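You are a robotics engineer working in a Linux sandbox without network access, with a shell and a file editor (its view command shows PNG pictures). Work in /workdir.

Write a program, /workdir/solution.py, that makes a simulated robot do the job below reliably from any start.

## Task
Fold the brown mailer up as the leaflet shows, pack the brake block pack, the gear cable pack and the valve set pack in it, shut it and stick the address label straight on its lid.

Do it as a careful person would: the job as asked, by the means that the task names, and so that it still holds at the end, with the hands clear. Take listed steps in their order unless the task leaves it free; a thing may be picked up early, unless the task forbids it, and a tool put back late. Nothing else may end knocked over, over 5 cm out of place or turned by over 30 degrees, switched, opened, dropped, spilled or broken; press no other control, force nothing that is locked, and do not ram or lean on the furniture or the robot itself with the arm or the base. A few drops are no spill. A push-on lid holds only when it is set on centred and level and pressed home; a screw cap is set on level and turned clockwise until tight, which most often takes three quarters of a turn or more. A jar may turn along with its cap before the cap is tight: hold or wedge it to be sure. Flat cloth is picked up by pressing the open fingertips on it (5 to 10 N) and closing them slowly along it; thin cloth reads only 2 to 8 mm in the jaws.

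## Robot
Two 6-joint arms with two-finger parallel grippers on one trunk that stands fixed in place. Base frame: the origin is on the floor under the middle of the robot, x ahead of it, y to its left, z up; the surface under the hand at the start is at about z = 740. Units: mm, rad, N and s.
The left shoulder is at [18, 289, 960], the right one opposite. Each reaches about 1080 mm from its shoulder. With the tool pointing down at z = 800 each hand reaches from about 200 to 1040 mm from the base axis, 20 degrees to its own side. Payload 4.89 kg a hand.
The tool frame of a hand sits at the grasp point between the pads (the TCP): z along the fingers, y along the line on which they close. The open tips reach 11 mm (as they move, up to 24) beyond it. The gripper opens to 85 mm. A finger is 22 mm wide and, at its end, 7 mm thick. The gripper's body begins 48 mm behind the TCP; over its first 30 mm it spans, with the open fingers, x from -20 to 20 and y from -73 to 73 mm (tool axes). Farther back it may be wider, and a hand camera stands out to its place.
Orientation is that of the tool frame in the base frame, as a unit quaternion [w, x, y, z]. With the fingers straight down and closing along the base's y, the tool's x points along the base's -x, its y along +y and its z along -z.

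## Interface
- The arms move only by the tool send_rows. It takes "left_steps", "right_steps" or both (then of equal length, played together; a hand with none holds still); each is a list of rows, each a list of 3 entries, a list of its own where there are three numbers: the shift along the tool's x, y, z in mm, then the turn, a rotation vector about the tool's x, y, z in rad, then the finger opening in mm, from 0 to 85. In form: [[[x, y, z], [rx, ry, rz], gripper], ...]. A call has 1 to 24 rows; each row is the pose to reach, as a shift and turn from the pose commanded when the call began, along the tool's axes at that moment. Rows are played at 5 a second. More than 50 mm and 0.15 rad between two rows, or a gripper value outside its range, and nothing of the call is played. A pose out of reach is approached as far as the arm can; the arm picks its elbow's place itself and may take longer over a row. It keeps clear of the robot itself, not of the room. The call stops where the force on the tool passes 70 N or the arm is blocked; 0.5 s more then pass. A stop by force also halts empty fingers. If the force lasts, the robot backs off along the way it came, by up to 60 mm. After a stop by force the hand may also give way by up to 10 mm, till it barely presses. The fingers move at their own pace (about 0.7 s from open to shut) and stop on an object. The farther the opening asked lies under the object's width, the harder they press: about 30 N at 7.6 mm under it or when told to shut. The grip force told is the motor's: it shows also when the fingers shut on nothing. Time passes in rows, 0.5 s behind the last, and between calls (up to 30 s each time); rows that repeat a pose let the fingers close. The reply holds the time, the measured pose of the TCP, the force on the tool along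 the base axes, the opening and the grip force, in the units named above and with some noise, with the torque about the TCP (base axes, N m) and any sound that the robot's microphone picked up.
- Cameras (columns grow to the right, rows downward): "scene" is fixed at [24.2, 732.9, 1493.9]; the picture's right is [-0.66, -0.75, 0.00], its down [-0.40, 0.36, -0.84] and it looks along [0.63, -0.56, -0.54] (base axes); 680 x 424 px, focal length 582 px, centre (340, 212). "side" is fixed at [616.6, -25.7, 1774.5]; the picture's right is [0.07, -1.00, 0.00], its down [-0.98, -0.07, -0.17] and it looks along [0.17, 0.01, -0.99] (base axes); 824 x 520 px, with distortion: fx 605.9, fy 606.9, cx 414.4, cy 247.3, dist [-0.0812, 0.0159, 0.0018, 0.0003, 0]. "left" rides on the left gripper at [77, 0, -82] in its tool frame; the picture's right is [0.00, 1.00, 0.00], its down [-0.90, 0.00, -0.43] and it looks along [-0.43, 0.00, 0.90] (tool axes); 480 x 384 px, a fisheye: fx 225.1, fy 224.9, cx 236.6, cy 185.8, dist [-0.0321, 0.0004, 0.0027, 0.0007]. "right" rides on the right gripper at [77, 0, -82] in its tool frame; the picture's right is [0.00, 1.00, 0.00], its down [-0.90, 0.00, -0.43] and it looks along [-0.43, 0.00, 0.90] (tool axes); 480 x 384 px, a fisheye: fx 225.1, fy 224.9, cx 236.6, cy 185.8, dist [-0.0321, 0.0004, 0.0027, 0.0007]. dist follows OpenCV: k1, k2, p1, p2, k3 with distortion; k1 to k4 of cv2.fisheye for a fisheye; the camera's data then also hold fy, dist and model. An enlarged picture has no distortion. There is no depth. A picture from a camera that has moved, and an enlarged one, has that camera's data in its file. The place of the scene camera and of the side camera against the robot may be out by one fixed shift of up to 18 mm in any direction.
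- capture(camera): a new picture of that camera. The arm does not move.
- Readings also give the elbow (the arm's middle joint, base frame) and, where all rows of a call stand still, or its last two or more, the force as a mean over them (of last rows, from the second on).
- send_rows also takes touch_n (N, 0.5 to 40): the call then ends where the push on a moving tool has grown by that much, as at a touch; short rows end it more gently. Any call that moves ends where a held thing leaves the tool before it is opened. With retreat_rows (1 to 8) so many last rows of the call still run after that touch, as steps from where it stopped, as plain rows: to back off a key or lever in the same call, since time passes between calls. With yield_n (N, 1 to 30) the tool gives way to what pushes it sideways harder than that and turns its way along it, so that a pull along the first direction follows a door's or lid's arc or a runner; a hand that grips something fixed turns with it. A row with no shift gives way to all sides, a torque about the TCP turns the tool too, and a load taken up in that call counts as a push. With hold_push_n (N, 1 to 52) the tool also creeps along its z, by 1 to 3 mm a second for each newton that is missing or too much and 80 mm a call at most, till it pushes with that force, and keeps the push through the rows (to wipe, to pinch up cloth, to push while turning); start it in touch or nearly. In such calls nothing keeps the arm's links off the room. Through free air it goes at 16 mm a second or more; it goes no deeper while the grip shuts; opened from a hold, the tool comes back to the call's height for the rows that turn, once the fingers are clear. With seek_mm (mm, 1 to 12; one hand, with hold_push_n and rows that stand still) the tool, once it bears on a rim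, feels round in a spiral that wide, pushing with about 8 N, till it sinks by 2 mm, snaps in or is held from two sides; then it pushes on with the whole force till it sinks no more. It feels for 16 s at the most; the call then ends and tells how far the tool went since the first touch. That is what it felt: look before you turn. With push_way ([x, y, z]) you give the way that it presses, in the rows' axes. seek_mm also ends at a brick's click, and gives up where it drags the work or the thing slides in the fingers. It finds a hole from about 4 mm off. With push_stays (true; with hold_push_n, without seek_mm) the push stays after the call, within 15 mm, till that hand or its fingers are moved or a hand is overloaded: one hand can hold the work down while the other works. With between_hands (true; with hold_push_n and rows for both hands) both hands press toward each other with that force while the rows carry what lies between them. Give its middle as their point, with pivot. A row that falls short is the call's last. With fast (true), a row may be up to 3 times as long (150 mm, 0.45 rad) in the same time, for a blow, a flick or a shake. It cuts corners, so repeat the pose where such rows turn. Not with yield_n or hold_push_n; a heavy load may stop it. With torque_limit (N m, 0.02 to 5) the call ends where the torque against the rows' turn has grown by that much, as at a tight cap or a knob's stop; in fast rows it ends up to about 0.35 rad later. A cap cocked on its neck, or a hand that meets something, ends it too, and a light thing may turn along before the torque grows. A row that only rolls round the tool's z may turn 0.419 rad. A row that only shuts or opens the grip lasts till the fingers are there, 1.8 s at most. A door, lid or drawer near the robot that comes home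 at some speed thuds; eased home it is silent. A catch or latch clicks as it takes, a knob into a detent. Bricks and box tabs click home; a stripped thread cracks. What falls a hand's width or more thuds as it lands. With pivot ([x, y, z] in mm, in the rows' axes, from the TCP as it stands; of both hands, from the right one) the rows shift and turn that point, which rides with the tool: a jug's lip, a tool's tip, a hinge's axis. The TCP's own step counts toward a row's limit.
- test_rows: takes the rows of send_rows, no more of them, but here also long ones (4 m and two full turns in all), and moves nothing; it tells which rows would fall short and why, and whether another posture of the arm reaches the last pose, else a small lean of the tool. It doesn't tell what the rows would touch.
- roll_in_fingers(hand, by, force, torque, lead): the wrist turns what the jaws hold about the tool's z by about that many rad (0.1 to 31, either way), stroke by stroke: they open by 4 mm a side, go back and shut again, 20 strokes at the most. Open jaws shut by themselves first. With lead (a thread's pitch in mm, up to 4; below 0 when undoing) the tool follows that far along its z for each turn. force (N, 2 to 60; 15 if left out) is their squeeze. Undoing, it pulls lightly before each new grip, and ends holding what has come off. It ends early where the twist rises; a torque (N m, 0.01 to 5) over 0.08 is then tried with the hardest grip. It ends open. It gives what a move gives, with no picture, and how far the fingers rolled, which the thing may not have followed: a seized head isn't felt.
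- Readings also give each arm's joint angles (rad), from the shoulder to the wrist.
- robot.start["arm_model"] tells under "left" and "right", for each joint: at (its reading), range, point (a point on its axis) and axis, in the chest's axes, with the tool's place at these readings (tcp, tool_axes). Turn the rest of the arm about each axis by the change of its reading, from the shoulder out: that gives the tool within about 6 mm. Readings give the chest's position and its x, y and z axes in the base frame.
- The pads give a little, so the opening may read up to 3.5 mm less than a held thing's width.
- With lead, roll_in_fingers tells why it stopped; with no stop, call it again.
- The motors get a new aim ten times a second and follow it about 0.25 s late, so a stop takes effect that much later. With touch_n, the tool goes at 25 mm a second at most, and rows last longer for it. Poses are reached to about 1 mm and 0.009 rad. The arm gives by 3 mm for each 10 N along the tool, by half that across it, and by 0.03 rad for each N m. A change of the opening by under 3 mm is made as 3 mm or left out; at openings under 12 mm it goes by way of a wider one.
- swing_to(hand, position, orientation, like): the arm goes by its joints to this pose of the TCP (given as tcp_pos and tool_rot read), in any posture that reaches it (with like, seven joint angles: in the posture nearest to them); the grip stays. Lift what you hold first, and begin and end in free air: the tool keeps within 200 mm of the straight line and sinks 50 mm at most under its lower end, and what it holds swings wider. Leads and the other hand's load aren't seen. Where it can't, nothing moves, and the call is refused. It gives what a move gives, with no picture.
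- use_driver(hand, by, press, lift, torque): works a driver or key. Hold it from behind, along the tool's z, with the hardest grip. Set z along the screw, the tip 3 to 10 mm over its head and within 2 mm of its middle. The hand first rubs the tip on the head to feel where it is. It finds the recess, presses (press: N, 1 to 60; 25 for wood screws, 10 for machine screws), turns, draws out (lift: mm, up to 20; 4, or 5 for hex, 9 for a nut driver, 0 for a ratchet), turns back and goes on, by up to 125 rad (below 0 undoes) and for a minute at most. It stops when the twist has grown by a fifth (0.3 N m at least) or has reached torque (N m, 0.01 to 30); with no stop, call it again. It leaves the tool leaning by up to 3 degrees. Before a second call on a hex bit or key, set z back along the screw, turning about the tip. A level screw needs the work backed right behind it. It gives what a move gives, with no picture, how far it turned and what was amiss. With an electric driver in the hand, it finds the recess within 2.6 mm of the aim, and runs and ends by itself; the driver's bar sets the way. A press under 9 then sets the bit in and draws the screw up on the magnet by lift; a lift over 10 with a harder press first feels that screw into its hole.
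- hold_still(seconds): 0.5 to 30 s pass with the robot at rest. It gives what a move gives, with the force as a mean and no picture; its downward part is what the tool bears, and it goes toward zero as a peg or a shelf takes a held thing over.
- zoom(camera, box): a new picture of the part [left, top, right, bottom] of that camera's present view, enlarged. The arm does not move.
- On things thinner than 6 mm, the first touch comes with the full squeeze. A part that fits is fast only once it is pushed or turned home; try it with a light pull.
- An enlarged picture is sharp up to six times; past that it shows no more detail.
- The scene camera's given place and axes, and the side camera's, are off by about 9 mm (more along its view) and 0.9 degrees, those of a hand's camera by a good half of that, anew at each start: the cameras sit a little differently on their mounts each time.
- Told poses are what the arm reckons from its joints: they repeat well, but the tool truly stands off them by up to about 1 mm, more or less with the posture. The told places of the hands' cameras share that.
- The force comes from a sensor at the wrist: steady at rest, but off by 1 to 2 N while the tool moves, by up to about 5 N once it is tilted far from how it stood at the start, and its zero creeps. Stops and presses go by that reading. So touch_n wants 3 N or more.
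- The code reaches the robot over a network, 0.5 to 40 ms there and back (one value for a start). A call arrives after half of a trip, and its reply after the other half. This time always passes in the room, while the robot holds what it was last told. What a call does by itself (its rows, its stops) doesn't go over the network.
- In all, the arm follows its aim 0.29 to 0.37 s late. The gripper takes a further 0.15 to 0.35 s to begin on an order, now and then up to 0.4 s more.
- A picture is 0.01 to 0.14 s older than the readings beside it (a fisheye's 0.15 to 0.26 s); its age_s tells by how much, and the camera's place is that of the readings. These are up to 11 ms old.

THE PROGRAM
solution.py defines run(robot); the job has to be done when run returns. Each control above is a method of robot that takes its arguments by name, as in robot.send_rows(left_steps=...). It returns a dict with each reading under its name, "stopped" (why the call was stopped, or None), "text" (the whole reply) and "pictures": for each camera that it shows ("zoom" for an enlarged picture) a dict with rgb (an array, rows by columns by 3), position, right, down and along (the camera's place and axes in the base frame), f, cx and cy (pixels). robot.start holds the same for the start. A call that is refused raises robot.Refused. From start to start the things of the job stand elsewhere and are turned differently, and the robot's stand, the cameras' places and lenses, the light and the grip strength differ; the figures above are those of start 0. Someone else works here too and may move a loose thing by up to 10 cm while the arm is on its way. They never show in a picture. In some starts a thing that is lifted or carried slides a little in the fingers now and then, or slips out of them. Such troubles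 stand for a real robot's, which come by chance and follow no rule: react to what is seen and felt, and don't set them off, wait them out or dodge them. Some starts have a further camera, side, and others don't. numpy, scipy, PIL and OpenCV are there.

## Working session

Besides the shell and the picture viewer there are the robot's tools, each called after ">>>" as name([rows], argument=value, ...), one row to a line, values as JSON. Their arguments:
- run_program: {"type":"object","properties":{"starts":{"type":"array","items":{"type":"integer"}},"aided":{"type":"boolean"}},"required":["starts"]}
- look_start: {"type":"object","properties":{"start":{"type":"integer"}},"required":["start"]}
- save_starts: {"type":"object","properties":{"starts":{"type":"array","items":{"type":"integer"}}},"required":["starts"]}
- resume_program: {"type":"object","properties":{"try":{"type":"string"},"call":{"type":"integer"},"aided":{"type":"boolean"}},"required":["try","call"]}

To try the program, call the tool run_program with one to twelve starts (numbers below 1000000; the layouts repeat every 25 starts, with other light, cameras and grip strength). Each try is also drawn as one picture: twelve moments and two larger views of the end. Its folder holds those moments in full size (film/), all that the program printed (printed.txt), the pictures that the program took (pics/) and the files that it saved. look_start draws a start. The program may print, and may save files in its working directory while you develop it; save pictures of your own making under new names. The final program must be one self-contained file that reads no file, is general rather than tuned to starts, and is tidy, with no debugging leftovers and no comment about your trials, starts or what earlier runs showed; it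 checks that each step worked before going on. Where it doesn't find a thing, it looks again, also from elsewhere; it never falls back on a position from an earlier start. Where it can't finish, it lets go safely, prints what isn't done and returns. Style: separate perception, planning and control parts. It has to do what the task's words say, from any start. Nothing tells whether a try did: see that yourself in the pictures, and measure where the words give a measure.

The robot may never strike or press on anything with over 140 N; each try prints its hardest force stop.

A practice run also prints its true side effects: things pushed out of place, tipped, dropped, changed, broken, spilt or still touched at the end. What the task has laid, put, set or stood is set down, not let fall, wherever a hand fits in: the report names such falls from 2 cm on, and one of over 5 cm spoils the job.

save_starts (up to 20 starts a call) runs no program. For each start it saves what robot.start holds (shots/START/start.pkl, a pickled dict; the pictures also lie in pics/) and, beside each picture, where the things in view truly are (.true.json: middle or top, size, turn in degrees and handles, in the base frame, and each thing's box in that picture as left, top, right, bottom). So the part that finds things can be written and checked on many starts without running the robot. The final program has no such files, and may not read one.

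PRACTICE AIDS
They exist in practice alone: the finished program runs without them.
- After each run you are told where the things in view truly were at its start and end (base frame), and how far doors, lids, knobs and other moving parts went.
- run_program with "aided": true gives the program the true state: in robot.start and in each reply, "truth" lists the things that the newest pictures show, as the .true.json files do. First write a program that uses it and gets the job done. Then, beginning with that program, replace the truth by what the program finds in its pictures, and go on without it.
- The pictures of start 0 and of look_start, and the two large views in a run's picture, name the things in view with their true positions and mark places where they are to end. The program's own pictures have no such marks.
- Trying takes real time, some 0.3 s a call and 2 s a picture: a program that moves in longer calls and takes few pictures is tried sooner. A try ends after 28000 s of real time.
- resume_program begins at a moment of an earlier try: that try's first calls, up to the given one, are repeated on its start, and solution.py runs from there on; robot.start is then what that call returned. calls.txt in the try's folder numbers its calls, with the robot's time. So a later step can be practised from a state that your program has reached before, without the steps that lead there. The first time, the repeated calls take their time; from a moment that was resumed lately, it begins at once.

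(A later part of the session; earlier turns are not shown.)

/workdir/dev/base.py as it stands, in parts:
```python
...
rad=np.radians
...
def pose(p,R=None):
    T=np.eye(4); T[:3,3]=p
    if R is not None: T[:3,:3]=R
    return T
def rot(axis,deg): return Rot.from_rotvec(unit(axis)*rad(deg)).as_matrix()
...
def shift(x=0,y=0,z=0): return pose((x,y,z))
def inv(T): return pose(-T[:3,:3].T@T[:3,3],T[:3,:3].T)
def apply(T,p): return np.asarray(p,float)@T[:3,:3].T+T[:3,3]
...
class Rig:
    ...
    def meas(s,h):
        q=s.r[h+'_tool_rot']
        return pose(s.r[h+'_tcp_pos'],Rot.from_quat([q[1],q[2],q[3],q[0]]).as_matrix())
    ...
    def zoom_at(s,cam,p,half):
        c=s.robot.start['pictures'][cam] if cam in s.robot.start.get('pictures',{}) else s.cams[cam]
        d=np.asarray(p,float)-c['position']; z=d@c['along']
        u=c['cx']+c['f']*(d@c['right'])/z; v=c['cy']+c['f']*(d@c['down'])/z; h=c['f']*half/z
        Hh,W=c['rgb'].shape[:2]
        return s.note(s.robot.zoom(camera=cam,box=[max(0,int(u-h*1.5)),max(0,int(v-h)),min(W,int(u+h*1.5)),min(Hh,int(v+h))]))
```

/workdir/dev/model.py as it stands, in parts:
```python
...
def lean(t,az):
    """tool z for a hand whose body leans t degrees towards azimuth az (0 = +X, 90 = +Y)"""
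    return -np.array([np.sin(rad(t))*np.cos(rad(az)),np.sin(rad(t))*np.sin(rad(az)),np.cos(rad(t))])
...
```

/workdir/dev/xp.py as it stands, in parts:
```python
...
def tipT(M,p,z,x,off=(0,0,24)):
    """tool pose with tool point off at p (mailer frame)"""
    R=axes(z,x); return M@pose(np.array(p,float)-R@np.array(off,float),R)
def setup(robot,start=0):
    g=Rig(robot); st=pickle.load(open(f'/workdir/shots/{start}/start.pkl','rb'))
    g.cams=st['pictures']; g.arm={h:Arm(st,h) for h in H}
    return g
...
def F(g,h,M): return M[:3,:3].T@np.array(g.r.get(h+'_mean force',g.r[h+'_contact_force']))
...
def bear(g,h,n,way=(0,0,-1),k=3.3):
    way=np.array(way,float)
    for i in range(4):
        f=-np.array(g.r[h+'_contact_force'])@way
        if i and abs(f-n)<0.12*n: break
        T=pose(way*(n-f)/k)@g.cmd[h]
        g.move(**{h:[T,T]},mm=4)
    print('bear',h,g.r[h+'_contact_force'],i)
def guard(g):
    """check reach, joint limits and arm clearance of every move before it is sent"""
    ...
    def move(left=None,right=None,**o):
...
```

```bash
cd /workdir; ls; ls dev; cat dev/base.py
```

```text
dev
geom_truth.py
pics
runs
shots
solution.py
start0
survey.py
__pycache__
base.py
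guard.pkl
handview.py
kin.py
model.py
outline.py
t1.py
t2.py
xp.py
import numpy as np, json
from scipy.spatial.transform import Rotation as Rot
np.set_printoptions(precision=1, suppress=True, linewidth=200)
rad=np.radians
def unit(v):
    v=np.asarray(v,float); return v/np.linalg.norm(v)
def pose(p,R=None):
    T=np.eye(4); T[:3,3]=p
    if R is not None: T[:3,:3]=R
    return T
def rot(axis,deg): return Rot.from_rotvec(unit(axis)*rad(deg)).as_matrix()
def turn(axis,deg,point=(0,0,0)):
    R=rot(axis,deg); point=np.asarray(point,float)
    return pose(point-R@point,R)
def shift(x=0,y=0,z=0): return pose((x,y,z))
def inv(T): return pose(-T[:3,:3].T@T[:3,3],T[:3,:3].T)
def apply(T,p): return np.asarray(p,float)@T[:3,:3].T+T[:3,3]
def axes(z,x):
    z=unit(z); x=np.asarray(x,float); x=unit(x-z*(x@z))
    return np.column_stack([x,np.cross(z,x),z])
def gap(A,B):
    return np.linalg.norm(A[:3,3]-B[:3,3]), Rot.from_matrix(A[:3,:3].T@B[:3,:3]).magnitude()
def blend(A,B,t):
    r=Rot.from_matrix(A[:3,:3].T@B[:3,:3]).as_rotvec()
    return pose(A[:3,3]+t*(B[:3,3]-A[:3,3]),A[:3,:3]@Rot.from_rotvec(r*t).as_matrix())
def tip_len(w):
    return float(np.interp(w,[0,20,40,60,85],[24,23.6,21.8,18.5,11]))
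H=('left','right')
def remarks(r): return [l for l in r['text'].split('\n') if not l.startswith(('left_','right_','chest','time')) and 'allow' not in l]
class Rig:
    def __init__(s,robot):
        s.robot=robot; s.r=robot.start; s.truth={}
        s.note(s.r)
        s.cmd={h:s.meas(h) for h in H}
        s.grip={h:(0 if s.r[h+'_grip_width']<2 else min(85,s.r[h+'_grip_width'])) for h in H}
    def note(s,r):
        if 'left_tcp_pos' in r: s.r=r
        t=r.get('truth')
        if t:
            if isinstance(t,dict): t=t.get('things',t)
            for x in t: s.truth[x['name']]=x
        return r
    def meas(s,h):
        q=s.r[h+'_tool_rot']
        return pose(s.r[h+'_tcp_pos'],Rot.from_quat([q[1],q[2],q[3],q[0]]).as_matrix())
    def force(s,h): return np.array(s.r[h+'_contact_force'])
    def sync(s,h): s.cmd[h]=s.meas(h)
    def move(s,left=None,right=None,mm=40,ang=0.13,verbose=False,**o):
        """left/right: lists of poses or (pose,grip); waypoints are paired."""
        P={h:w for h,w in(('left',left),('right',right)) if w is not None}
        for h in P:
            if not isinstance(P[h],list): P[h]=[P[h]]
        n=max(len(w) for w in P.values())
        rows={h:[] for h in P}; cur={h:(s.cmd[h],s.grip[h]) for h in P}
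        for i in range(n):
            nx={}
            for h,w in P.items():
                x=w[min(i,len(w)-1)]
                nx[h]=(cur[h][0] if x[0] is None else x[0],x[1]) if isinstance(x,tuple) else (x,cur[h][1])
            k=max(1,*[int(np.ceil(max(gap(cur[h][0],nx[h][0])[0]/mm,gap(cur[h][0],nx[h][0])[1]/ang)-1e-6)) for h in P])
            for h in P:
                for j in range(1,k+1):
                    rows[h].append((blend(cur[h][0],nx[h][0],j/k),cur[h][1]+(nx[h][1]-cur[h][1])*j/k))
            cur=nx
        N=len(next(iter(rows.values())))
        for a in range(0,N,24):
            kw={}
            for h in P:
                I=inv(s.cmd[h]); L=[]
                for T,g in rows[h][a:a+24]:
                    D=I@T; L.append([D[:3,3].tolist(),Rot.from_matrix(D[:3,:3]).as_rotvec().tolist(),float(g)])
                kw[h+'_steps']=L
            r=s.note(s.robot.send_rows(**kw,**o))
            if verbose: print(r['text'])
            elif not r['stopped'] and remarks(r): print('   ',remarks(r))
            for h in P:
                s.cmd[h],s.grip[h]=rows[h][a:a+24][-1]
            if r['stopped']:
                if 'as much as was asked' not in r['stopped']: print('   STOP:',r['stopped'])
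                for h in P: s.sync(h)
                return r
            for h in P:
                d,an=gap(s.cmd[h],s.meas(h))
                if (d>6 or an>0.05) and np.linalg.norm(s.force(h))<5 or 'out of reach' in r['text'] or 'clear' in r['text']:
                    print('   off',h,round(d,1),round(an,3),remarks(r))
                    if d>15 or an>0.15: raise SystemExit
        return r
    def angles(s):
        return {n.replace('brown mailer ',''):t['now'] for n,t in s.truth.items() if 'now' in t}
    def zoom_at(s,cam,p,half):
        c=s.robot.start['pictures'][cam] if cam in s.robot.start.get('pictures',{}) else s.cams[cam]
        d=np.asarray(p,float)-c['position']; z=d@c['along']
        u=c['cx']+c['f']*(d@c['right'])/z; v=c['cy']+c['f']*(d@c['down'])/z; h=c['f']*half/z
        Hh,W=c['rgb'].shape[:2]
        return s.note(s.robot.zoom(camera=cam,box=[max(0,int(u-h*1.5)),max(0,int(v-h)),min(W,int(u+h*1.5)),min(Hh,int(v+h))]))
```

```bash
cd /workdir; cat dev/kin.py dev/model.py dev/xp.py; cat solution.py; cat dev/t1.py 2>/dev/null || cat t1.py
```

```text
from base import *
import pickle
class Arm:
    def __init__(s,start,h):
        m=start['arm_model'][h]; k=[0,1,3,4,5,6]
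        C=pose(start['chest position'],np.array(start['chest axes']).T)
        s.at=np.array(m['at'])[k]; s.range=np.array(m['range'])[k]
        s.pt=apply(C,np.array(m['point'])[k]); s.ax=np.array([unit(C[:3,:3]@np.array(m['axis'][i])) for i in k])
        A=np.array(m['tool_axes'])
        s.T0=C@pose(m['tcp'],axes(A[2],A[0]))
        s.K=[np.array([[0,-a[2],a[1]],[a[2],0,-a[0]],[-a[1],a[0],0]]) for a in s.ax]
    def chain(s,q):
        T=np.eye(4); out=[]
        for i in range(6):
            d=q[i]-s.at[i]; K=s.K[i]; R=np.eye(3)+np.sin(d)*K+(1-np.cos(d))*K@K
            T=T@pose(s.pt[i]-R@s.pt[i],R); out.append(T)
        return out
    def fk(s,q): return s.chain(q)[-1]@s.T0
    def points(s,q):
        c=s.chain(q); return np.array([apply(c[i],s.pt[i]) for i in range(6)])
    def ik(s,T,q):
        q=np.array(q,float)
        for it in range(60):
            c=s.chain(q); F=c[-1]@s.T0
            e=np.r_[(T[:3,3]-F[:3,3])/300,Rot.from_matrix(T[:3,:3]@F[:3,:3].T).as_rotvec()]
            if np.abs(e).max()<2e-4: return q,True
            J=np.zeros((6,6))
            for i in range(6):
                a=c[i][:3,:3]@s.ax[i]; J[:3,i]=np.cross(a,F[:3,3]-apply(c[i],s.pt[i]))/300; J[3:,i]=a
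            d=J.T@np.linalg.solve(J@J.T+1e-4*np.eye(6),e); q+=d*min(1,0.3/np.abs(d).max())
        return q,False
    def margin(s,q): return np.minimum(q-s.range[:,0],s.range[:,1]-q)
def joints(r,h): return np.array(r[h+'_joint angles'])[[0,1,3,4,5,6]]
if __name__=='__main__':
    st=pickle.load(open('/workdir/shots/0/start.pkl','rb'))
    np.set_printoptions(precision=3)
    a=Arm(st,'right'); print(a.fk([-0.145, 0.628, 1.941, 3.143, 0.96, -3.061]))
    a=Arm(st,'left'); print(a.fk([0.421, 1.002, 1.018, 2.019, 1.567, 0.421]))
    a=Arm(st,'right')
    for x in ([0,0,1],[1,0,0],[-1,0,0],[0,0,-1]):
        T=pose([700,-30,1150],axes([0,1,0],x)); q=a.at
        for t in np.linspace(0,1,20): q,ok=a.ik(blend(a.T0,T,t),q)
        print(x,q,ok,a.margin(q).min())
"""Offline geometry: blank, hands, arms; clearances and drawing."""
from base import *
from kin import *
import cv2
from scipy.spatial import cKDTree, ConvexHull
def mir(P): return [(-x,y) for x,y in P][::-1]
PAN={}
def add(n,par,pt,ax,poly): PAN[n]=(par,pt,ax,np.array(poly,float))
add('base',None,None,None,[(-93.4,-54),(93.4,-54),(93.4,54),(-93.4,54)])
add('front wall','base',(0,-54),(-1,0,0),[(-91,-113),(91,-113),(91,-54),(-91,-54)])
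add('back wall','base',(0,54),(1,0,0),[(-91,54),(91,54),(91,112.8),(-91,112.8)])
add('lid','back wall',(0,112.8),(1,0,0),[(-83,112.8),(83,112.8),(83,218),(-83,218)])
add('tuck flap','lid',(0,217.5),(1,0,0),[(-77.8,217.5),(77.8,217.5),(77.8,250),(72,264),(58,270.3),(-58,270.3),(-72,264),(-77.8,250)])
for n,s in(('right',1),('left',-1)):
    f=(lambda P:P) if s>0 else mir
    ax=(0,-s,0)
    ear=[(90,57.5),(140,57.5),(140,95.5),(116,109),(90,111.5)]
    add(n+' back ear','back wall',(90*s,0),ax,f(ear))
    add(n+' front ear','front wall',(90*s,0),ax,f([(x,-y) for x,y in ear][::-1]))
    add(n+' outer wall','base',(93.4*s,0),ax,f([(93.4,-55.5),(152.3,-55.5),(152.3,55.5),(93.4,55.5)]))
    add(n+' wall top',n+' outer wall',(152.3*s,0),ax,f([(152.3,-51.5),(159.1,-51.5),(159.1,51.5),(152.3,51.5)]))
    add(n+' inner wall',n+' wall top',(159.1*s,0),ax,f([(159.1,-51.5),(216.8,-48.3),(216.8,48.3),(159.1,51.5)]))
    add(n+' lid wing','lid',(82.2*s,0),ax,f([(82.2,115),(97,118.5),(109,127),(120,140),(132.3,161),(132.3,194),(82.2,211)]))
def frames(A):
    F={'base':np.eye(4)}
    for n,(par,pt,ax,_) in PAN.items():
        if par: F[n]=F[par]@turn(ax,A.get(n,0),(pt[0],pt[1],1.5))
    return F
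def prism(poly,z0,z1): return np.vstack([np.c_[poly,np.full(len(poly),z)] for z in(z0,z1)])
def box(x,y,z): return np.array([[a,b,c] for a in x for b in y for c in z],float)
def cyl(a,b,r,n=14):
    a=np.array(a,float);b=np.array(b,float);R=axes(b-a,[0.31,0.53,0.79]);t=np.linspace(0,2*np.pi,n,endpoint=False)
    c=r*np.c_[np.cos(t),np.sin(t),0*t]@R.T; return np.vstack([a+c,b+c])
def ex(poly,hx): return np.array([[x,y,z] for y,z in poly for x in(-hx,hx)],float)
def hand_parts(w):
    L=tip_len(w); h=w/2; P=[]
    ky=np.interp(w,[0,40,85],[57,62,66]); kz=np.interp(w,[0,40,85],[-64,-75,-90])
    for s in(1,-1):
        m=np.array([1,s,1])
        P.append(('pad',box((-11,11),(h,h+7),(L-37.5,L))*m))
        P.append(('finger',ex([(h+6,L-6.5),(h+11,L-6.5),(h+13,L-12),(h+13,L-42),(h+6,L-42)],7.5)*m))
        P.append(('knuckle',ex([(h,L-37.5),(h+13,L-37.5),(h+32,L-44),(h+33,L-52),(h,L-52)],14)*m))
        P.append(('knuckle',ex([(h+20,L-48),(h+33,L-48),(ky+7,kz+2),(ky+2,kz-8),(ky-8,kz-4)],14)*m))
        P.append(('knuckle',ex([(h+1,L-45),(h+14,L-45),(20,-85),(6,-80)],19)*m))
        P.append(('knuckle',ex([(ky,kz+6),(ky,kz-7),(30,-92),(30,-78)],6)*m))
    P.append(('palm',ex([(-15,-48),(15,-48),(30,-60),(43,-85),(38,-102),(-38,-102),(-43,-85),(-30,-60)],20)))
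    P.append(('body',cyl((0,0,-102),(0,0,-200),39)))
    P.append(('box',box((-54,-30),(-18,18),(-125,-84))))
    P.append(('cam',ex([(0,0)],0)[:0].tolist() or np.array([[x,y,z] for x,z in((68,-96),(90,-85),(101,-108),(78,-120)) for y in(-20,20)],float)))
    P.append(('cam',cyl((38,0,-126),(75,0,-110),7,6)))
    return P
def sample(V,d):
    h=ConvexHull(V); out=[]
    for t in h.simplices:
        a,b,c=V[t]; n=int(max(np.linalg.norm(a-b),np.linalg.norm(a-c),np.linalg.norm(b-c))/d)+1
        i,j=np.mgrid[0:n+1,0:n+1]; k=i+j<=n; out.append(a+np.outer(i[k]/n,b-a)+np.outer(j[k]/n,c-a))
    P=np.vstack(out); _,u=np.unique(np.round(P/(d*.7)),axis=0,return_index=True)
    return np.vstack([P[u],V])
_c={}
def cloud(w):
    w=round(w/2)*2
    if w not in _c:
        P=[(n,sample(V,{'pad':2,'finger':2.5,'body':7}.get(n,4))) for n,V in hand_parts(w)]
        _c[w]=(np.vstack([p for _,p in P]),np.concatenate([[n]*len(p) for n,p in P]))
    return _c[w]
def arm_segs(arm,q):
    p=arm.points(q); c=arm.chain(q); T=arm.fk(q); a=c[2][:3,:3]@arm.ax[2]
    s=np.sign((p[4]-p[3])@a); a=a*s
    return [(p[1],p[2],62),(p[2]+a*130,p[2]-a*40,62),(p[2]+a*125,p[3]+a*(125+(p[2]-p[3])@a),46),(p[3]+a*(80+(p[2]-p[3])@a),p[4],46),
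            (p[4]-unit(p[5]-p[4])*25,p[5],46),(p[5]-T[:3,2]*25,apply(T,(0,0,-200)),46)]
def pdist(P,poly):
    """signed distance of points to a 3 mm prism"""
    a=poly; b=np.roll(poly,-1,0); e=b-a; Q=P[:,None,:2]-a
    t=np.clip((Q*e).sum(2)/(e*e).sum(1),0,1); d=np.linalg.norm(Q-t[...,None]*e,axis=2).min(1)
    ins=(e[:,0]*Q[...,1]-e[:,1]*Q[...,0]>=0).all(1); d=np.where(ins,-d,d); dz=np.abs(P[:,2]-1.5)-1.5
    return np.where((d<0)&(dz<0),np.maximum(d,dz),np.hypot(np.maximum(d,0),np.maximum(dz,0)))
def clear(T,w,A,lim=6,skip=()):
    """hand pose in the mailer frame against the panels and the table"""
    P,N=cloud(w); P=apply(T,P); out={}
    for n,Fm in frames(A).items():
        Q=apply(inv(Fm),P); poly=PAN[n][3]
        k=(np.abs(Q[:,2]-1.5)<lim+1.5)&(Q[:,:2]>poly.min(0)-lim).all(1)&(Q[:,:2]<poly.max(0)+lim).all(1)
        if k.any():
            d=pdist(Q[k],poly)
            for part in set(N[k][d<lim]):
                if (part,n) not in skip: out[str(part)+'/'+n]=round(float(d[N[k]==part].min()),1)
    for part in set(N[P[:,2]<lim]):
        if part not in('pad','finger'): out[str(part)+'/table']=round(float(P[N==part,2].min()),1)
    return out
def hands_gap(Ta,wa,Tb,wb):
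    return float(cKDTree(apply(Ta,cloud(wa)[0])).query(apply(Tb,cloud(wb)[0][::2]))[0].min())
def segpts(S):
    return np.vstack([np.c_[np.linspace(a,b,12),np.full(12,r)] for a,b,r in S])
def arms_gap(arms,qs,ws):
    S=[segpts(arm_segs(a,q)) for a,q in zip(arms,qs)]; Ts=[a.fk(q) for a,q in zip(arms,qs)]
    d=(np.linalg.norm(S[0][:,None,:3]-S[1][None,:,:3],axis=2)-S[0][:,3:]-S[1][:,3]).min()
    for i in(0,1): d=min(d,(cKDTree(apply(Ts[i],cloud(ws[i])[0][::3])).query(S[1-i][:,:3])[0]-S[1-i][:,3]).min())
    return float(min(d,hands_gap(Ts[0],ws[0],Ts[1],ws[1])))
def solve(arm,T,q=None):
    q=arm.at if q is None else q; A=arm.fk(q); d,a=gap(A,T); ok=True
    for t in np.linspace(0,1,int(max(d/80,a/.3))+2)[1:]: q,ok=arm.ik(blend(A,T,t),q)
    return q,ok
def draw(A,hands=(),az=20,el=30,scale=1.3,size=(520,440),ctr=(0,20,80),extra=()):
    obj=[(apply(Fm,prism(PAN[n][3],0,3)),(110,160,205)) for n,Fm in frames(A).items()]
    for i,(T,w) in enumerate(hands): obj+=[(apply(T,V),((190,130,110),(110,120,200))[i%2]) for n,V in hand_parts(w)]
    obj+=list(extra)
    f=np.array([-np.sin(rad(az))*np.cos(rad(el)),np.cos(rad(az))*np.cos(rad(el)),-np.sin(rad(el))]); r=unit(np.cross(f,[0,0,1])); d=np.cross(f,r)
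    W,Hh=size; im=np.full((Hh,W,3),255,np.uint8); zb=np.full((Hh,W),1e9); yy,xx=np.mgrid[0:Hh,0:W]
    for V,col in obj:
        Q=(V-ctr)@np.c_[r,d,f]*scale+[W/2,Hh/2,0]; h=ConvexHull(Q)
        for t,e in zip(h.simplices,h.equations):
            if e[2]>-1e-3: continue
            m=np.zeros((Hh,W),np.uint8); cv2.fillConvexPoly(m,np.round(Q[t,:2]).astype(np.int32),1); k=np.nonzero(m)
            z=-(e[3]+e[0]*k[1]+e[1]*k[0])/e[2]; z=np.clip(z,Q[t,2].min(),Q[t,2].max()); u=z<zb[k]; k=(k[0][u],k[1][u]); zb[k]=z[u]
            im[k]=np.array(col)*(0.55+0.45*abs(e[:3]@unit([.35,.6,.7])))
    return im
def sheet(ims,name,cols=3):
    ims=list(ims)
    while len(ims)%cols: ims.append(255+0*ims[0])
    cv2.imwrite('/workdir/pics/'+name+'.png',np.vstack([np.hstack(ims[i:i+cols]) for i in range(0,len(ims),cols)]))
_st=pickle.load(open('/workdir/shots/0/start.pkl','rb')); ARMS=[Arm(_st,h) for h in H]
def check(M,steps,lim=5,name=None,az=30,el=25,q0=None,every=1,pick=None,scale=1.1):
    """steps: (tag,L,wl,R,wr,angles), poses in the mailer frame"""
    q=q0 or [None,None]; ims=[]
    for i,(tag,L,wl,R,wr,A) in enumerate(steps):
        o=[]; Ts=(L,R); ws=(wl,wr)
        for k in(0,1):
            if Ts[k] is None: continue
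            q[k],ok=solve(ARMS[k],M@Ts[k],q[k]); m=ARMS[k].margin(q[k])
            o.append('LR'[k]+('' if ok else ' NOIK')+' m%.2f(j%d) w%.2f'%(m.min(),m.argmin()+1,q[k][4])+' '+str(clear(Ts[k],ws[k],A,lim)).replace("'",''))
        if L is not None and R is not None: o.append('gap %.0f'%arms_gap(ARMS,q,ws))
        if i%every==0: print(tag,' | '.join(o))
        if name and (pick is None or i in pick): ims.append(draw(A,[(T,w) for T,w in zip(Ts,ws) if T is not None],az=az,el=el,scale=scale,size=(440,380)))
    if name: sheet(ims,name)
    return q
def tp(p,z,x,off=(0,0,24)):
    R=axes(z,x); return pose(np.array(p,float)-R@np.array(off,float),R)
def lean(t,az):
    """tool z for a hand whose body leans t degrees towards azimuth az (0 = +X, 90 = +Y)"""
    return -np.array([np.sin(rad(t))*np.cos(rad(az)),np.sin(rad(t))*np.sin(rad(az)),np.cos(rad(t))])
def canon(x=720,y=-40): return pose([x,y,740],rot([0,0,1],-90))
from base import *
from kin import *
import pickle
def tipT(M,p,z,x,off=(0,0,24)):
    """tool pose with tool point off at p (mailer frame)"""
    R=axes(z,x); return M@pose(np.array(p,float)-R@np.array(off,float),R)
def setup(robot,start=0):
    g=Rig(robot); st=pickle.load(open(f'/workdir/shots/{start}/start.pkl','rb'))
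    g.cams=st['pictures']; g.arm={h:Arm(st,h) for h in H}
    return g
def show(g,tag,M,cam='side',p=(0,0,30),half=130):
    r=g.zoom_at(cam,apply(M,p),half)
    A={t['name'].replace('brown mailer ',''):t['now'] for t in r['truth'] if 'now' in t}
    m=[(t['centre'],t['yaw'],t['tilt']) for t in r['truth'] if t['name']=='brown mailer']
    print(tag,m,{k:v for k,v in A.items() if abs(v)>0.5})
def F(g,h,M): return M[:3,:3].T@np.array(g.r.get(h+'_mean force',g.r[h+'_contact_force']))
def press(g,h,n=25,way=(0,0,-1)):
    w=(g.cmd[h][:3,:3].T@np.array(way,float)).tolist()
    r=g.move(**{h:[g.cmd[h]]*4},hold_push_n=n,push_stays=True,push_way=w)
    print('press',h,r[h+'_contact_force'],[l for l in r['text'].split('\n') if not l.startswith(('left_','right_','chest','time')) and 'allow' not in l])
    return r
def bear(g,h,n,way=(0,0,-1),k=3.3):
    way=np.array(way,float)
    for i in range(4):
        f=-np.array(g.r[h+'_contact_force'])@way
        if i and abs(f-n)<0.12*n: break
        T=pose(way*(n-f)/k)@g.cmd[h]
        g.move(**{h:[T,T]},mm=4)
    print('bear',h,g.r[h+'_contact_force'],i)
def guard(g):
    """check reach, joint limits and arm clearance of every move before it is sent"""
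    import model
    mv=g.move
    def move(left=None,right=None,**o):
        P={h:(w if isinstance(w,list) else [w]) for h,w in(('left',left),('right',right)) if w is not None}
        q={h:joints(g.r,h) for h in H}; w=dict(g.grip); cur=dict(g.cmd)
        for i in range(max(map(len,P.values()))):
            nx=dict(cur)
            for h in P:
                x=P[h][min(i,len(P[h])-1)]
                if isinstance(x,tuple): w[h]=x[1]; x=cur[h] if x[0] is None else x[0]
                nx[h]=x
            n=int(max(max(gap(cur[h],nx[h])[0]/40,gap(cur[h],nx[h])[1]/.25) for h in H))+1
            if max(gap(cur[h],nx[h])[0]+50*gap(cur[h],nx[h])[1] for h in H)<1: continue
            for t in np.arange(1,n+1)/n:
                for h in H:
                    q[h],ok=g.arm[h].ik(blend(cur[h],nx[h],t),q[h])
                    if not ok or g.arm[h].margin(q[h]).min()<0.02: print('UNREACHABLE',h,i,ok,np.round(q[h],2)); raise SystemExit
                if np.linalg.norm(nx['left'][:3,3]-nx['right'][:3,3])<350:
                    d=model.arms_gap([g.arm[h] for h in H],[q[h] for h in H],[w[h] for h in H])
                    if d<3: print('ARMS MEET',i,d); raise SystemExit
            cur=nx
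        return mv(left=left,right=right,**o)
    g.move=move
    return g
import sys,os,time
sys.path.insert(0,'/workdir/dev')
from xp import *
def run(robot):
    g=guard(setup(robot))
    M=pose([752,-35,740],rot([0,0,1],-92))
    def G(a,r=33):
        d=np.array([0,-np.cos(rad(a)),np.sin(rad(a))])
        return tipT(M,np.array([35,-54,1.5])+r*d,-d,(1,0,0))
    g.grip['right']=0
    def go(a,b): g.move(right=[G(x) for x in np.linspace(a,b,int(abs(a-b)/6)+2)]+[G(b)]*2)
    def ft(t):
        f=np.array(g.r['right_contact_force']); tq=np.array(g.r['right_ft_torque'])+np.cross(g.meas('right')[:3,3]-apply(M,(35,-54,1.5)),f)/1000
        print(t,F(g,'right',M),'moment %.2f'%(tq@M[:3,0]))
    def free(b,a):
        go(b,a); ft('back'); g.move(right=[(G(a),26),G(a),G(a)]); show(g,'free',M,'side',p=(0,-30,20),half=110); g.move(right=[(G(a),0),G(a),G(a)])
    ft('start')
    for i in range(2): g.note(robot.hold_still(seconds=15)); ft('hold')
    free(125,72)
    for i in range(4): go(72,125); ft('cycle'); go(125,72)
    free(72,72)
    for i in range(3): go(72,30); ft('open'); go(30,125); ft('shut'); go(125,72)
    free(72,72)
    go(72,134); ft('134'); show(g,'held',M,'side',p=(0,-30,20),half=110); free(134,78)
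from model import *
L=tp((15,40,3),lean(40,180),(-1,0,0),(11,0,24))
S=[]
for a in range(0,170,20):
    r=58.8 if a<70 else 50
    p=(32,-54-r*np.cos(rad(a))-1.5*np.sin(rad(a)),1.5+r*np.sin(rad(a))-1.5*np.cos(rad(a)))
    S.append((a,L,0,tp(p,lean(30,0),(1,0,0),(11,-4,24)),0,{'front wall':a}))
check(canon(746),S)
```

```bash
cd /workdir; ls pics runs start0/pics; cat dev/t2.py; cat runs/016*/solution.py 2>/dev/null | head -60; ls runs/016*
```

```text
pics:
hand.png
outline.png
survey_0.png
survey_18.png
survey_9.png
t.png

runs:
002_start0
004_start4
005_start0
006_start0
007_start0
008_start0
009_start0
010_start0
011_start0
012_start0
013_start0
014_start0
015_start0
016_start0
017_start0
018_start0

start0/pics:
000_left.json
000_left.png
000_right.json
000_right.png
000_scene.json
000_scene.png
000_side.json
000_side.png
from model import *
st=pickle.load(open('/workdir/shots/0/start.pkl','rb')); arms=[Arm(st,h) for h in H]
D=pickle.load(open('guard.pkl','rb'))
def parts(arm,T,w):
    q,ok=solve(arm,T); P,N=cloud(w); d={n:np.c_[apply(T,P[N==n]),np.zeros((N==n).sum())] for n in set(N)}
    for i,s in enumerate(arm_segs(arm,q)): d['s%d'%i]=segpts([s])
    return d
res=[]
for L,w,R,s in D:
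    a=parts(arms[0],L,w); b=parts(arms[1],R,0); o=[]
    for n,p in a.items():
        t=cKDTree(p[:,:3])
        for m,q in b.items(): o.append((round(float((t.query(q[:,:3])[0]).min()-p[0,3]-q[0,3]),1),str(n)+'-'+str(m)))
    o.sort(); res.append((o[:3],w,round(s)))
for r in sorted(res): print(r)
import sys,os,time
sys.path.insert(0,'/workdir/dev')
from xp import *
def run(robot):
    g=guard(setup(robot))
    M=pose([746,-34.3,740],rot([0,0,1],-92))
    L=tipT(M,(30,-20,3),(0.64,0,-0.77),(-1,0,0),(11,0,24))
    def Rr(y,z,t=0): return tipT(M,(30,y,z),(0,np.sin(rad(t)),-np.cos(rad(t))),(0,-1,0),(-11,0,24))
    tip=lambda:apply(inv(M)@g.meas('right'),(-11,0,24))
    g.move(left=[(shift(z=60)@L,0),shift(z=8)@L])
    g.move(right=[(Rr(-120,120),0),Rr(-120,10)])
    r=g.move(left=[shift(z=-10)@L],touch_n=5,mm=5); print('L',apply(inv(M)@g.meas('left'),(11,0,24)))
    g.move(right=[Rr(-120,-5)],touch_n=4,mm=3); z0=tip()[2]; print('z0',z0,F(g,'right',M))
    g.move(right=[Rr(-120,z0+0.2),Rr(-113,z0+0.2)],mm=3)
    bear(g,'left',35,k=2.5); print('L',apply(inv(M)@g.meas('left'),(11,0,24)),apply(inv(M)@g.cmd['left'],(11,0,24)))
    Hh=57.9; r_=Hh-11
    arc=lambda a,r_=r_,t=0:Rr(-54-r_*np.cos(rad(a)),z0+0.2+r_*np.sin(rad(a)),t)
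    for a in (0,10,20,30,40,50):
        g.move(right=[arc(a)]*3,mm=4); print(a,tip(),F(g,'right',M),F(g,'left',M),apply(inv(M)@g.meas('left'),(11,0,24)))
        if a in (20,50): show(g,a,M,'scene',p=(0,-60,20),half=90)
    g.move(right=[arc(45,Hh),arc(40,Hh+8)]*1,mm=2);show(g,'released',M,'scene',p=(0,-60,20),half=90)
    g.note(robot.hold_still(seconds=10));show(g,'10s',M,'scene',p=(0,-60,20),half=90)
calls.txt
film
film.png
pics
printed.txt
solution.py
```

View /workdir/start0/pics/000_side.png

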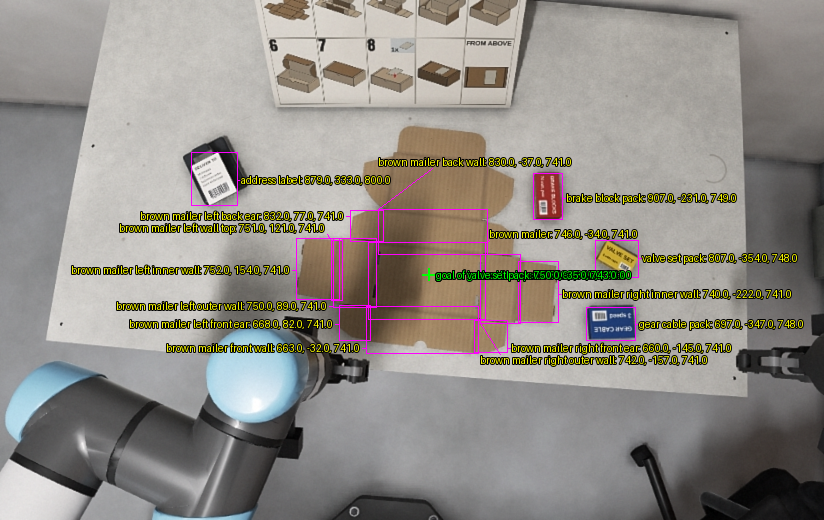

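View /workdir/start0/pics/000_scene.png

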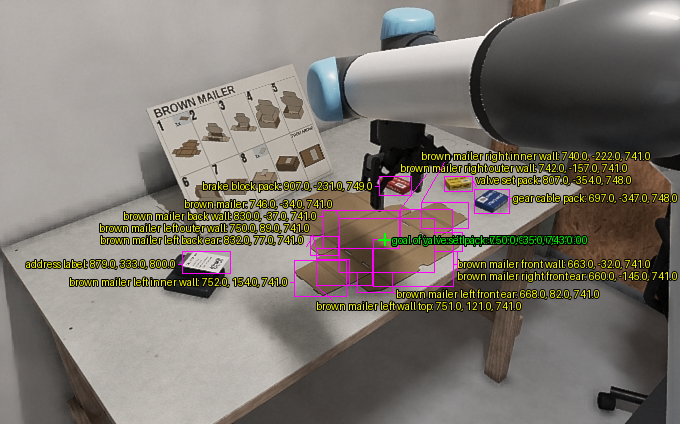

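```bash
cd /workdir; cat >> dev/xp.py <<'EOF'
def state(g,tag='',cam='side',p=None,half=250,quiet=False):
    """true mailer frame and angles (aided)"""
    r=g.zoom_at(cam,(760,-30,760) if p is None else p,half)
    A={t['name'].replace('brown mailer ',''):t['now'] for t in r['truth'] if 'now' in t}
    m=[t for t in r['truth'] if t['name']=='brown mailer']
    if not quiet: print(tag,[(t['centre'],t['yaw'],t['tilt']) for t in m],{k:v for k,v in A.items() if abs(v)>0.5})
    if m: return pose([*m[0]['centre'][:2],740],rot([0,0,1],m[0]['yaw'])),A
    return None,A
EOF
cat > solution.py <<'EOF'
import sys,os,time
sys.path.insert(0,'/workdir/dev')
from xp import *
from model import lean
def run(robot):
    g=guard(setup(robot))
    M=pose([746,-34.3,740],rot([0,0,1],-92))
    L=tipT(M,(15,35,3),lean(40,180),(-1,0,0),(11,0,24))
    off=(-11,-4,24)
    def Rr(y,z): return tipT(M,(32,y,z),lean(20,0),(0,-1,0),off)
    print(Rr(0,0)[:3,:3])
    tip=lambda:apply(inv(M)@g.meas('right'),off)
    g.move(left=[(shift(z=60)@L,0),shift(z=8)@L],right=[(Rr(-120,120),0),Rr(-120,10)])
    r=g.move(left=[shift(z=-10)@L],touch_n=5,mm=5); print('L',apply(inv(M)@g.meas('left'),(11,0,24)))
    g.move(right=[Rr(-120,-5)],touch_n=4,mm=3); z0=tip()[2]; print('z0',z0,F(g,'right',M))
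    g.move(right=[Rr(-120,z0+0.2),Rr(-113,z0+0.2)],mm=3)
    bear(g,'left',35,k=2.5)
    def arc(a,r=47): return Rr(-54-r*np.cos(rad(a))-1.5*np.sin(rad(a)),z0+1.7+r*np.sin(rad(a))-1.5*np.cos(rad(a)))
    def go(a,b): g.move(right=[arc(x) for x in np.linspace(a,b,int(abs(a-b)/5)+2)]+[arc(b)],mm=4)
    last=0
    for a in (0,30,60,90,120,150,160,168):
        go(last,a); last=a; print(a,tip(),F(g,'right',M),F(g,'left',M))
        if a>=150 or a==60: state(g,a,'scene',apply(M,(0,-40,20)),110)
        if a>=150: 
            go(a,75); state(g,'rest','scene',apply(M,(0,-40,20)),110); go(75,a-20); last=a-20
    go(last,75)
    g.move(right=[shift(z=80)@g.cmd['right']],left=[shift(z=80)@g.cmd['left']])
EOF
```

```text
(no output)
```

>>> run_program(starts=[0], aided=true)

```text
start 0: the program ran to its end; ended at 75 s after 30 calls; force stops 0; side effects: none; picture: runs/019_start0/film.png
truly, at the start (base frame, mm): brown mailer middle [746.0, -34.0, 741.0], turned -92.0 degrees; brake block pack middle [907.0, -231.0, 749.0], turned -174.0 degrees; brown mailer inside top [750.0, -35.0, 743.0], turned -92.0 degrees; gear cable pack middle [697.0, -347.0, 748.0], turned 96.0 degrees; valve set pack middle [807.0, -354.0, 748.0], turned -116.0 degrees; address label middle [879.0, 333.0, 800.0], turned -57.0 degrees; brown mailer left front ear middle [668.0, 82.0, 741.0], turned to -0.0 degrees (shut 90.0, open 0.0); brown mailer front wall middle [663.0, -32.0, 741.0], turned to 0.0 degrees (shut 90.0, open 0.0); brown mailer left outer wall middle [750.0, 89.0, 741.0], turned to -0.0 degrees (shut 90.0, open 0.0); brown mailer left wall top middle [751.0, 121.0, 741.0], turned to 0.0 degrees (shut 90.0, open 0.0); brown mailer left inner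 wall middle [752.0, 154.0, 741.0], turned to 0.0 degrees (shut 90.0, open 0.0); brown mailer left back ear middle [832.0, 77.0, 741.0], turned to 0.0 degrees (shut 90.0, open 0.0); brown mailer right front ear middle [660.0, -145.0, 741.0], turned to -0.0 degrees (shut 90.0, open 0.0); brown mailer back wall middle [830.0, -37.0, 741.0], turned to -0.0 degrees (shut 90.0, open 0.0); brown mailer right outer wall middle [742.0, -157.0, 741.0], turned to -0.0 degrees (shut 90.0, open 0.0); brown mailer right inner wall middle [740.0, -222.0, 741.0], turned to 0.0 degrees (shut 90.0, open 0.0)
truly, at the end (base frame, mm): brown mailer middle [750.0, -34.0, 741.0], turned -91.0 degrees; brake block pack middle [907.0, -231.0, 749.0], turned -174.0 degrees; brown mailer inside top [754.0, -34.0, 743.0], turned -91.0 degrees; gear cable pack middle [697.0, -347.0, 748.0], turned 96.0 degrees; valve set pack middle [807.0, -354.0, 748.0], turned -116.0 degrees; address label middle [879.0, 333.0, 800.0], turned -57.0 degrees; brown mailer back wall middle [834.0, -36.0, 742.0], turned to 0.1 degrees (shut 90.0, open 0.0); brown mailer front wall middle [696.0, -33.0, 771.0], turned to 89.5 degrees (shut 90.0, open 0.0); brown mailer right front ear middle [680.0, -142.0, 770.0], turned to -32.6 degrees (shut 90.0, open 0.0); brown mailer right back ear middle [829.0, -150.0, 742.0], turned to 0.5 degrees (shut 90.0, open 0.0); brown mailer right outer wall middle [747.0, -157.0, 742.0], turned to 0.2 degrees (shut 90.0, open 0.0); brown mailer left back ear middle [835.0, 77.0, 742.0], turned to 0.1 degrees (shut 90.0, open 0.0); brown mailer lid middle [915.0, -38.0, 742.0], turned to -0.1 degrees (shut 90.0, open 0.0); brown mailer left outer wall middle [753.0, 89.0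, 742.0], turned to 0.1 degrees (shut 90.0, open 0.0); brown mailer left front ear middle [686.0, 77.0, 770.0], turned to -32.6 degrees (shut 90.0, open 0.0); brown mailer right wall top middle [746.0, -190.0, 742.0], turned to -0.0 degrees (shut 90.0, open 0.0)
truly, parts that move: brown mailer left front ear turns from 90 (shut) to 0 (open) degrees: -0 at the start, -54.6 to -0 on the way, -32.6 at the end; brown mailer front wall turns from 90 (shut) to 0 (open) degrees: 0 at the start, 0 to 154.7 on the way, 89.5 at the end; brown mailer left outer wall turns from 90 (shut) to 0 (open) degrees: -0 at the start, -0 to 0.4 on the way, 0.1 at the end; brown mailer left wall top turns from 90 (shut) to 0 (open) degrees: 0 at the start, 0 to 0 on the way, 0 at the end; brown mailer left inner wall turns from 90 (shut) to 0 (open) degrees: 0 at the start, 0 to 0 on the way, 0 at the end; brown mailer left back ear turns from 90 (shut) to 0 (open) degrees: 0 at the start, 0 to 0.1 on the way, 0.1 at the end; brown mailer right front ear turns from 90 (shut) to 0 (open) degrees: -0 at the start, -54.6 to -0 on the way, -32.6 at the end; brown mailer back wall turns from 90 (shut) to 0 (open) degrees: -0 at the start, -0 to 0.1 on the way, 0.1 at the end
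[[-1.   0.   0. ]
 [ 0.   0.9  0.3]
 [ 0.   0.3 -0.9]]
L [15.3 35.   2.7]
z0 -0.1742836972760209 [-0.1  1.   1.7]
bear left [-10.2, 2.6, 32.1] 2
0 [  31.5 -107.7    0. ] [  1.9 -14.2   4.6] [-2.8 -0.1 29. ]
30 [  31.5 -102.5   22.4] [  0.2 -14.9   2.2] [-2.3  2.3 28.4]
60 [ 31.6 -83.5  46.5] [  2.1 -14.5  14. ] [-1.9  3.3 27.7]
60 [([751.0, -34.0, 741.0], -91.0, 0)] {'front wall': 52.8, 'right outer wall': 0.6}
90 [ 31.1 -56.1  58. ] [ 0.3 -5.1 19.9] [-1.9  3.4 27.6]
   off right 6.9 0.012 []
120 [ 31.9 -31.8  50. ] [-0.3 -2.6  3.3] [-3.2  1.7 29. ]
150 [ 31.4 -15.3  30.5] [ 0.1 -4.4  8.9] [-2.2  2.1 28.7]
150 [([751.0, -34.0, 741.0], -91.0, 0)] {'front wall': 138.9, 'right front ear': -7.7, 'left front ear': -7.7}
rest [([751.0, -34.0, 741.0], -91.0, 0)] {'front wall': 74.5, 'right front ear': -1.1, 'left front ear': -1.1}
160 [ 31.9 -12.2  25. ] [ 1.8 -7.7 15.9] [-2.1  2.8 28.8]
160 [([751.0, -34.0, 741.0], -91.0, 0)] {'front wall': 147.0, 'right front ear': -27.2, 'left front ear': -27.2}
rest [([751.0, -34.0, 741.0], -91.0, 0)] {'front wall': 82.9, 'right front ear': -13.4, 'left front ear': -13.4}
168 [31.8 -9.6 20. ] [-0.  -5.  14.9] [-1.9  2.2 28.2]
168 [([751.0, -34.0, 741.0], -91.0, 0)] {'front wall': 154.7, 'right front ear': -54.6, 'left front ear': -54.6}
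rest [([751.0, -34.0, 741.0], -91.0, 0)] {'front wall': 89.5, 'right front ear': -32.6, 'left front ear': -32.6}
```

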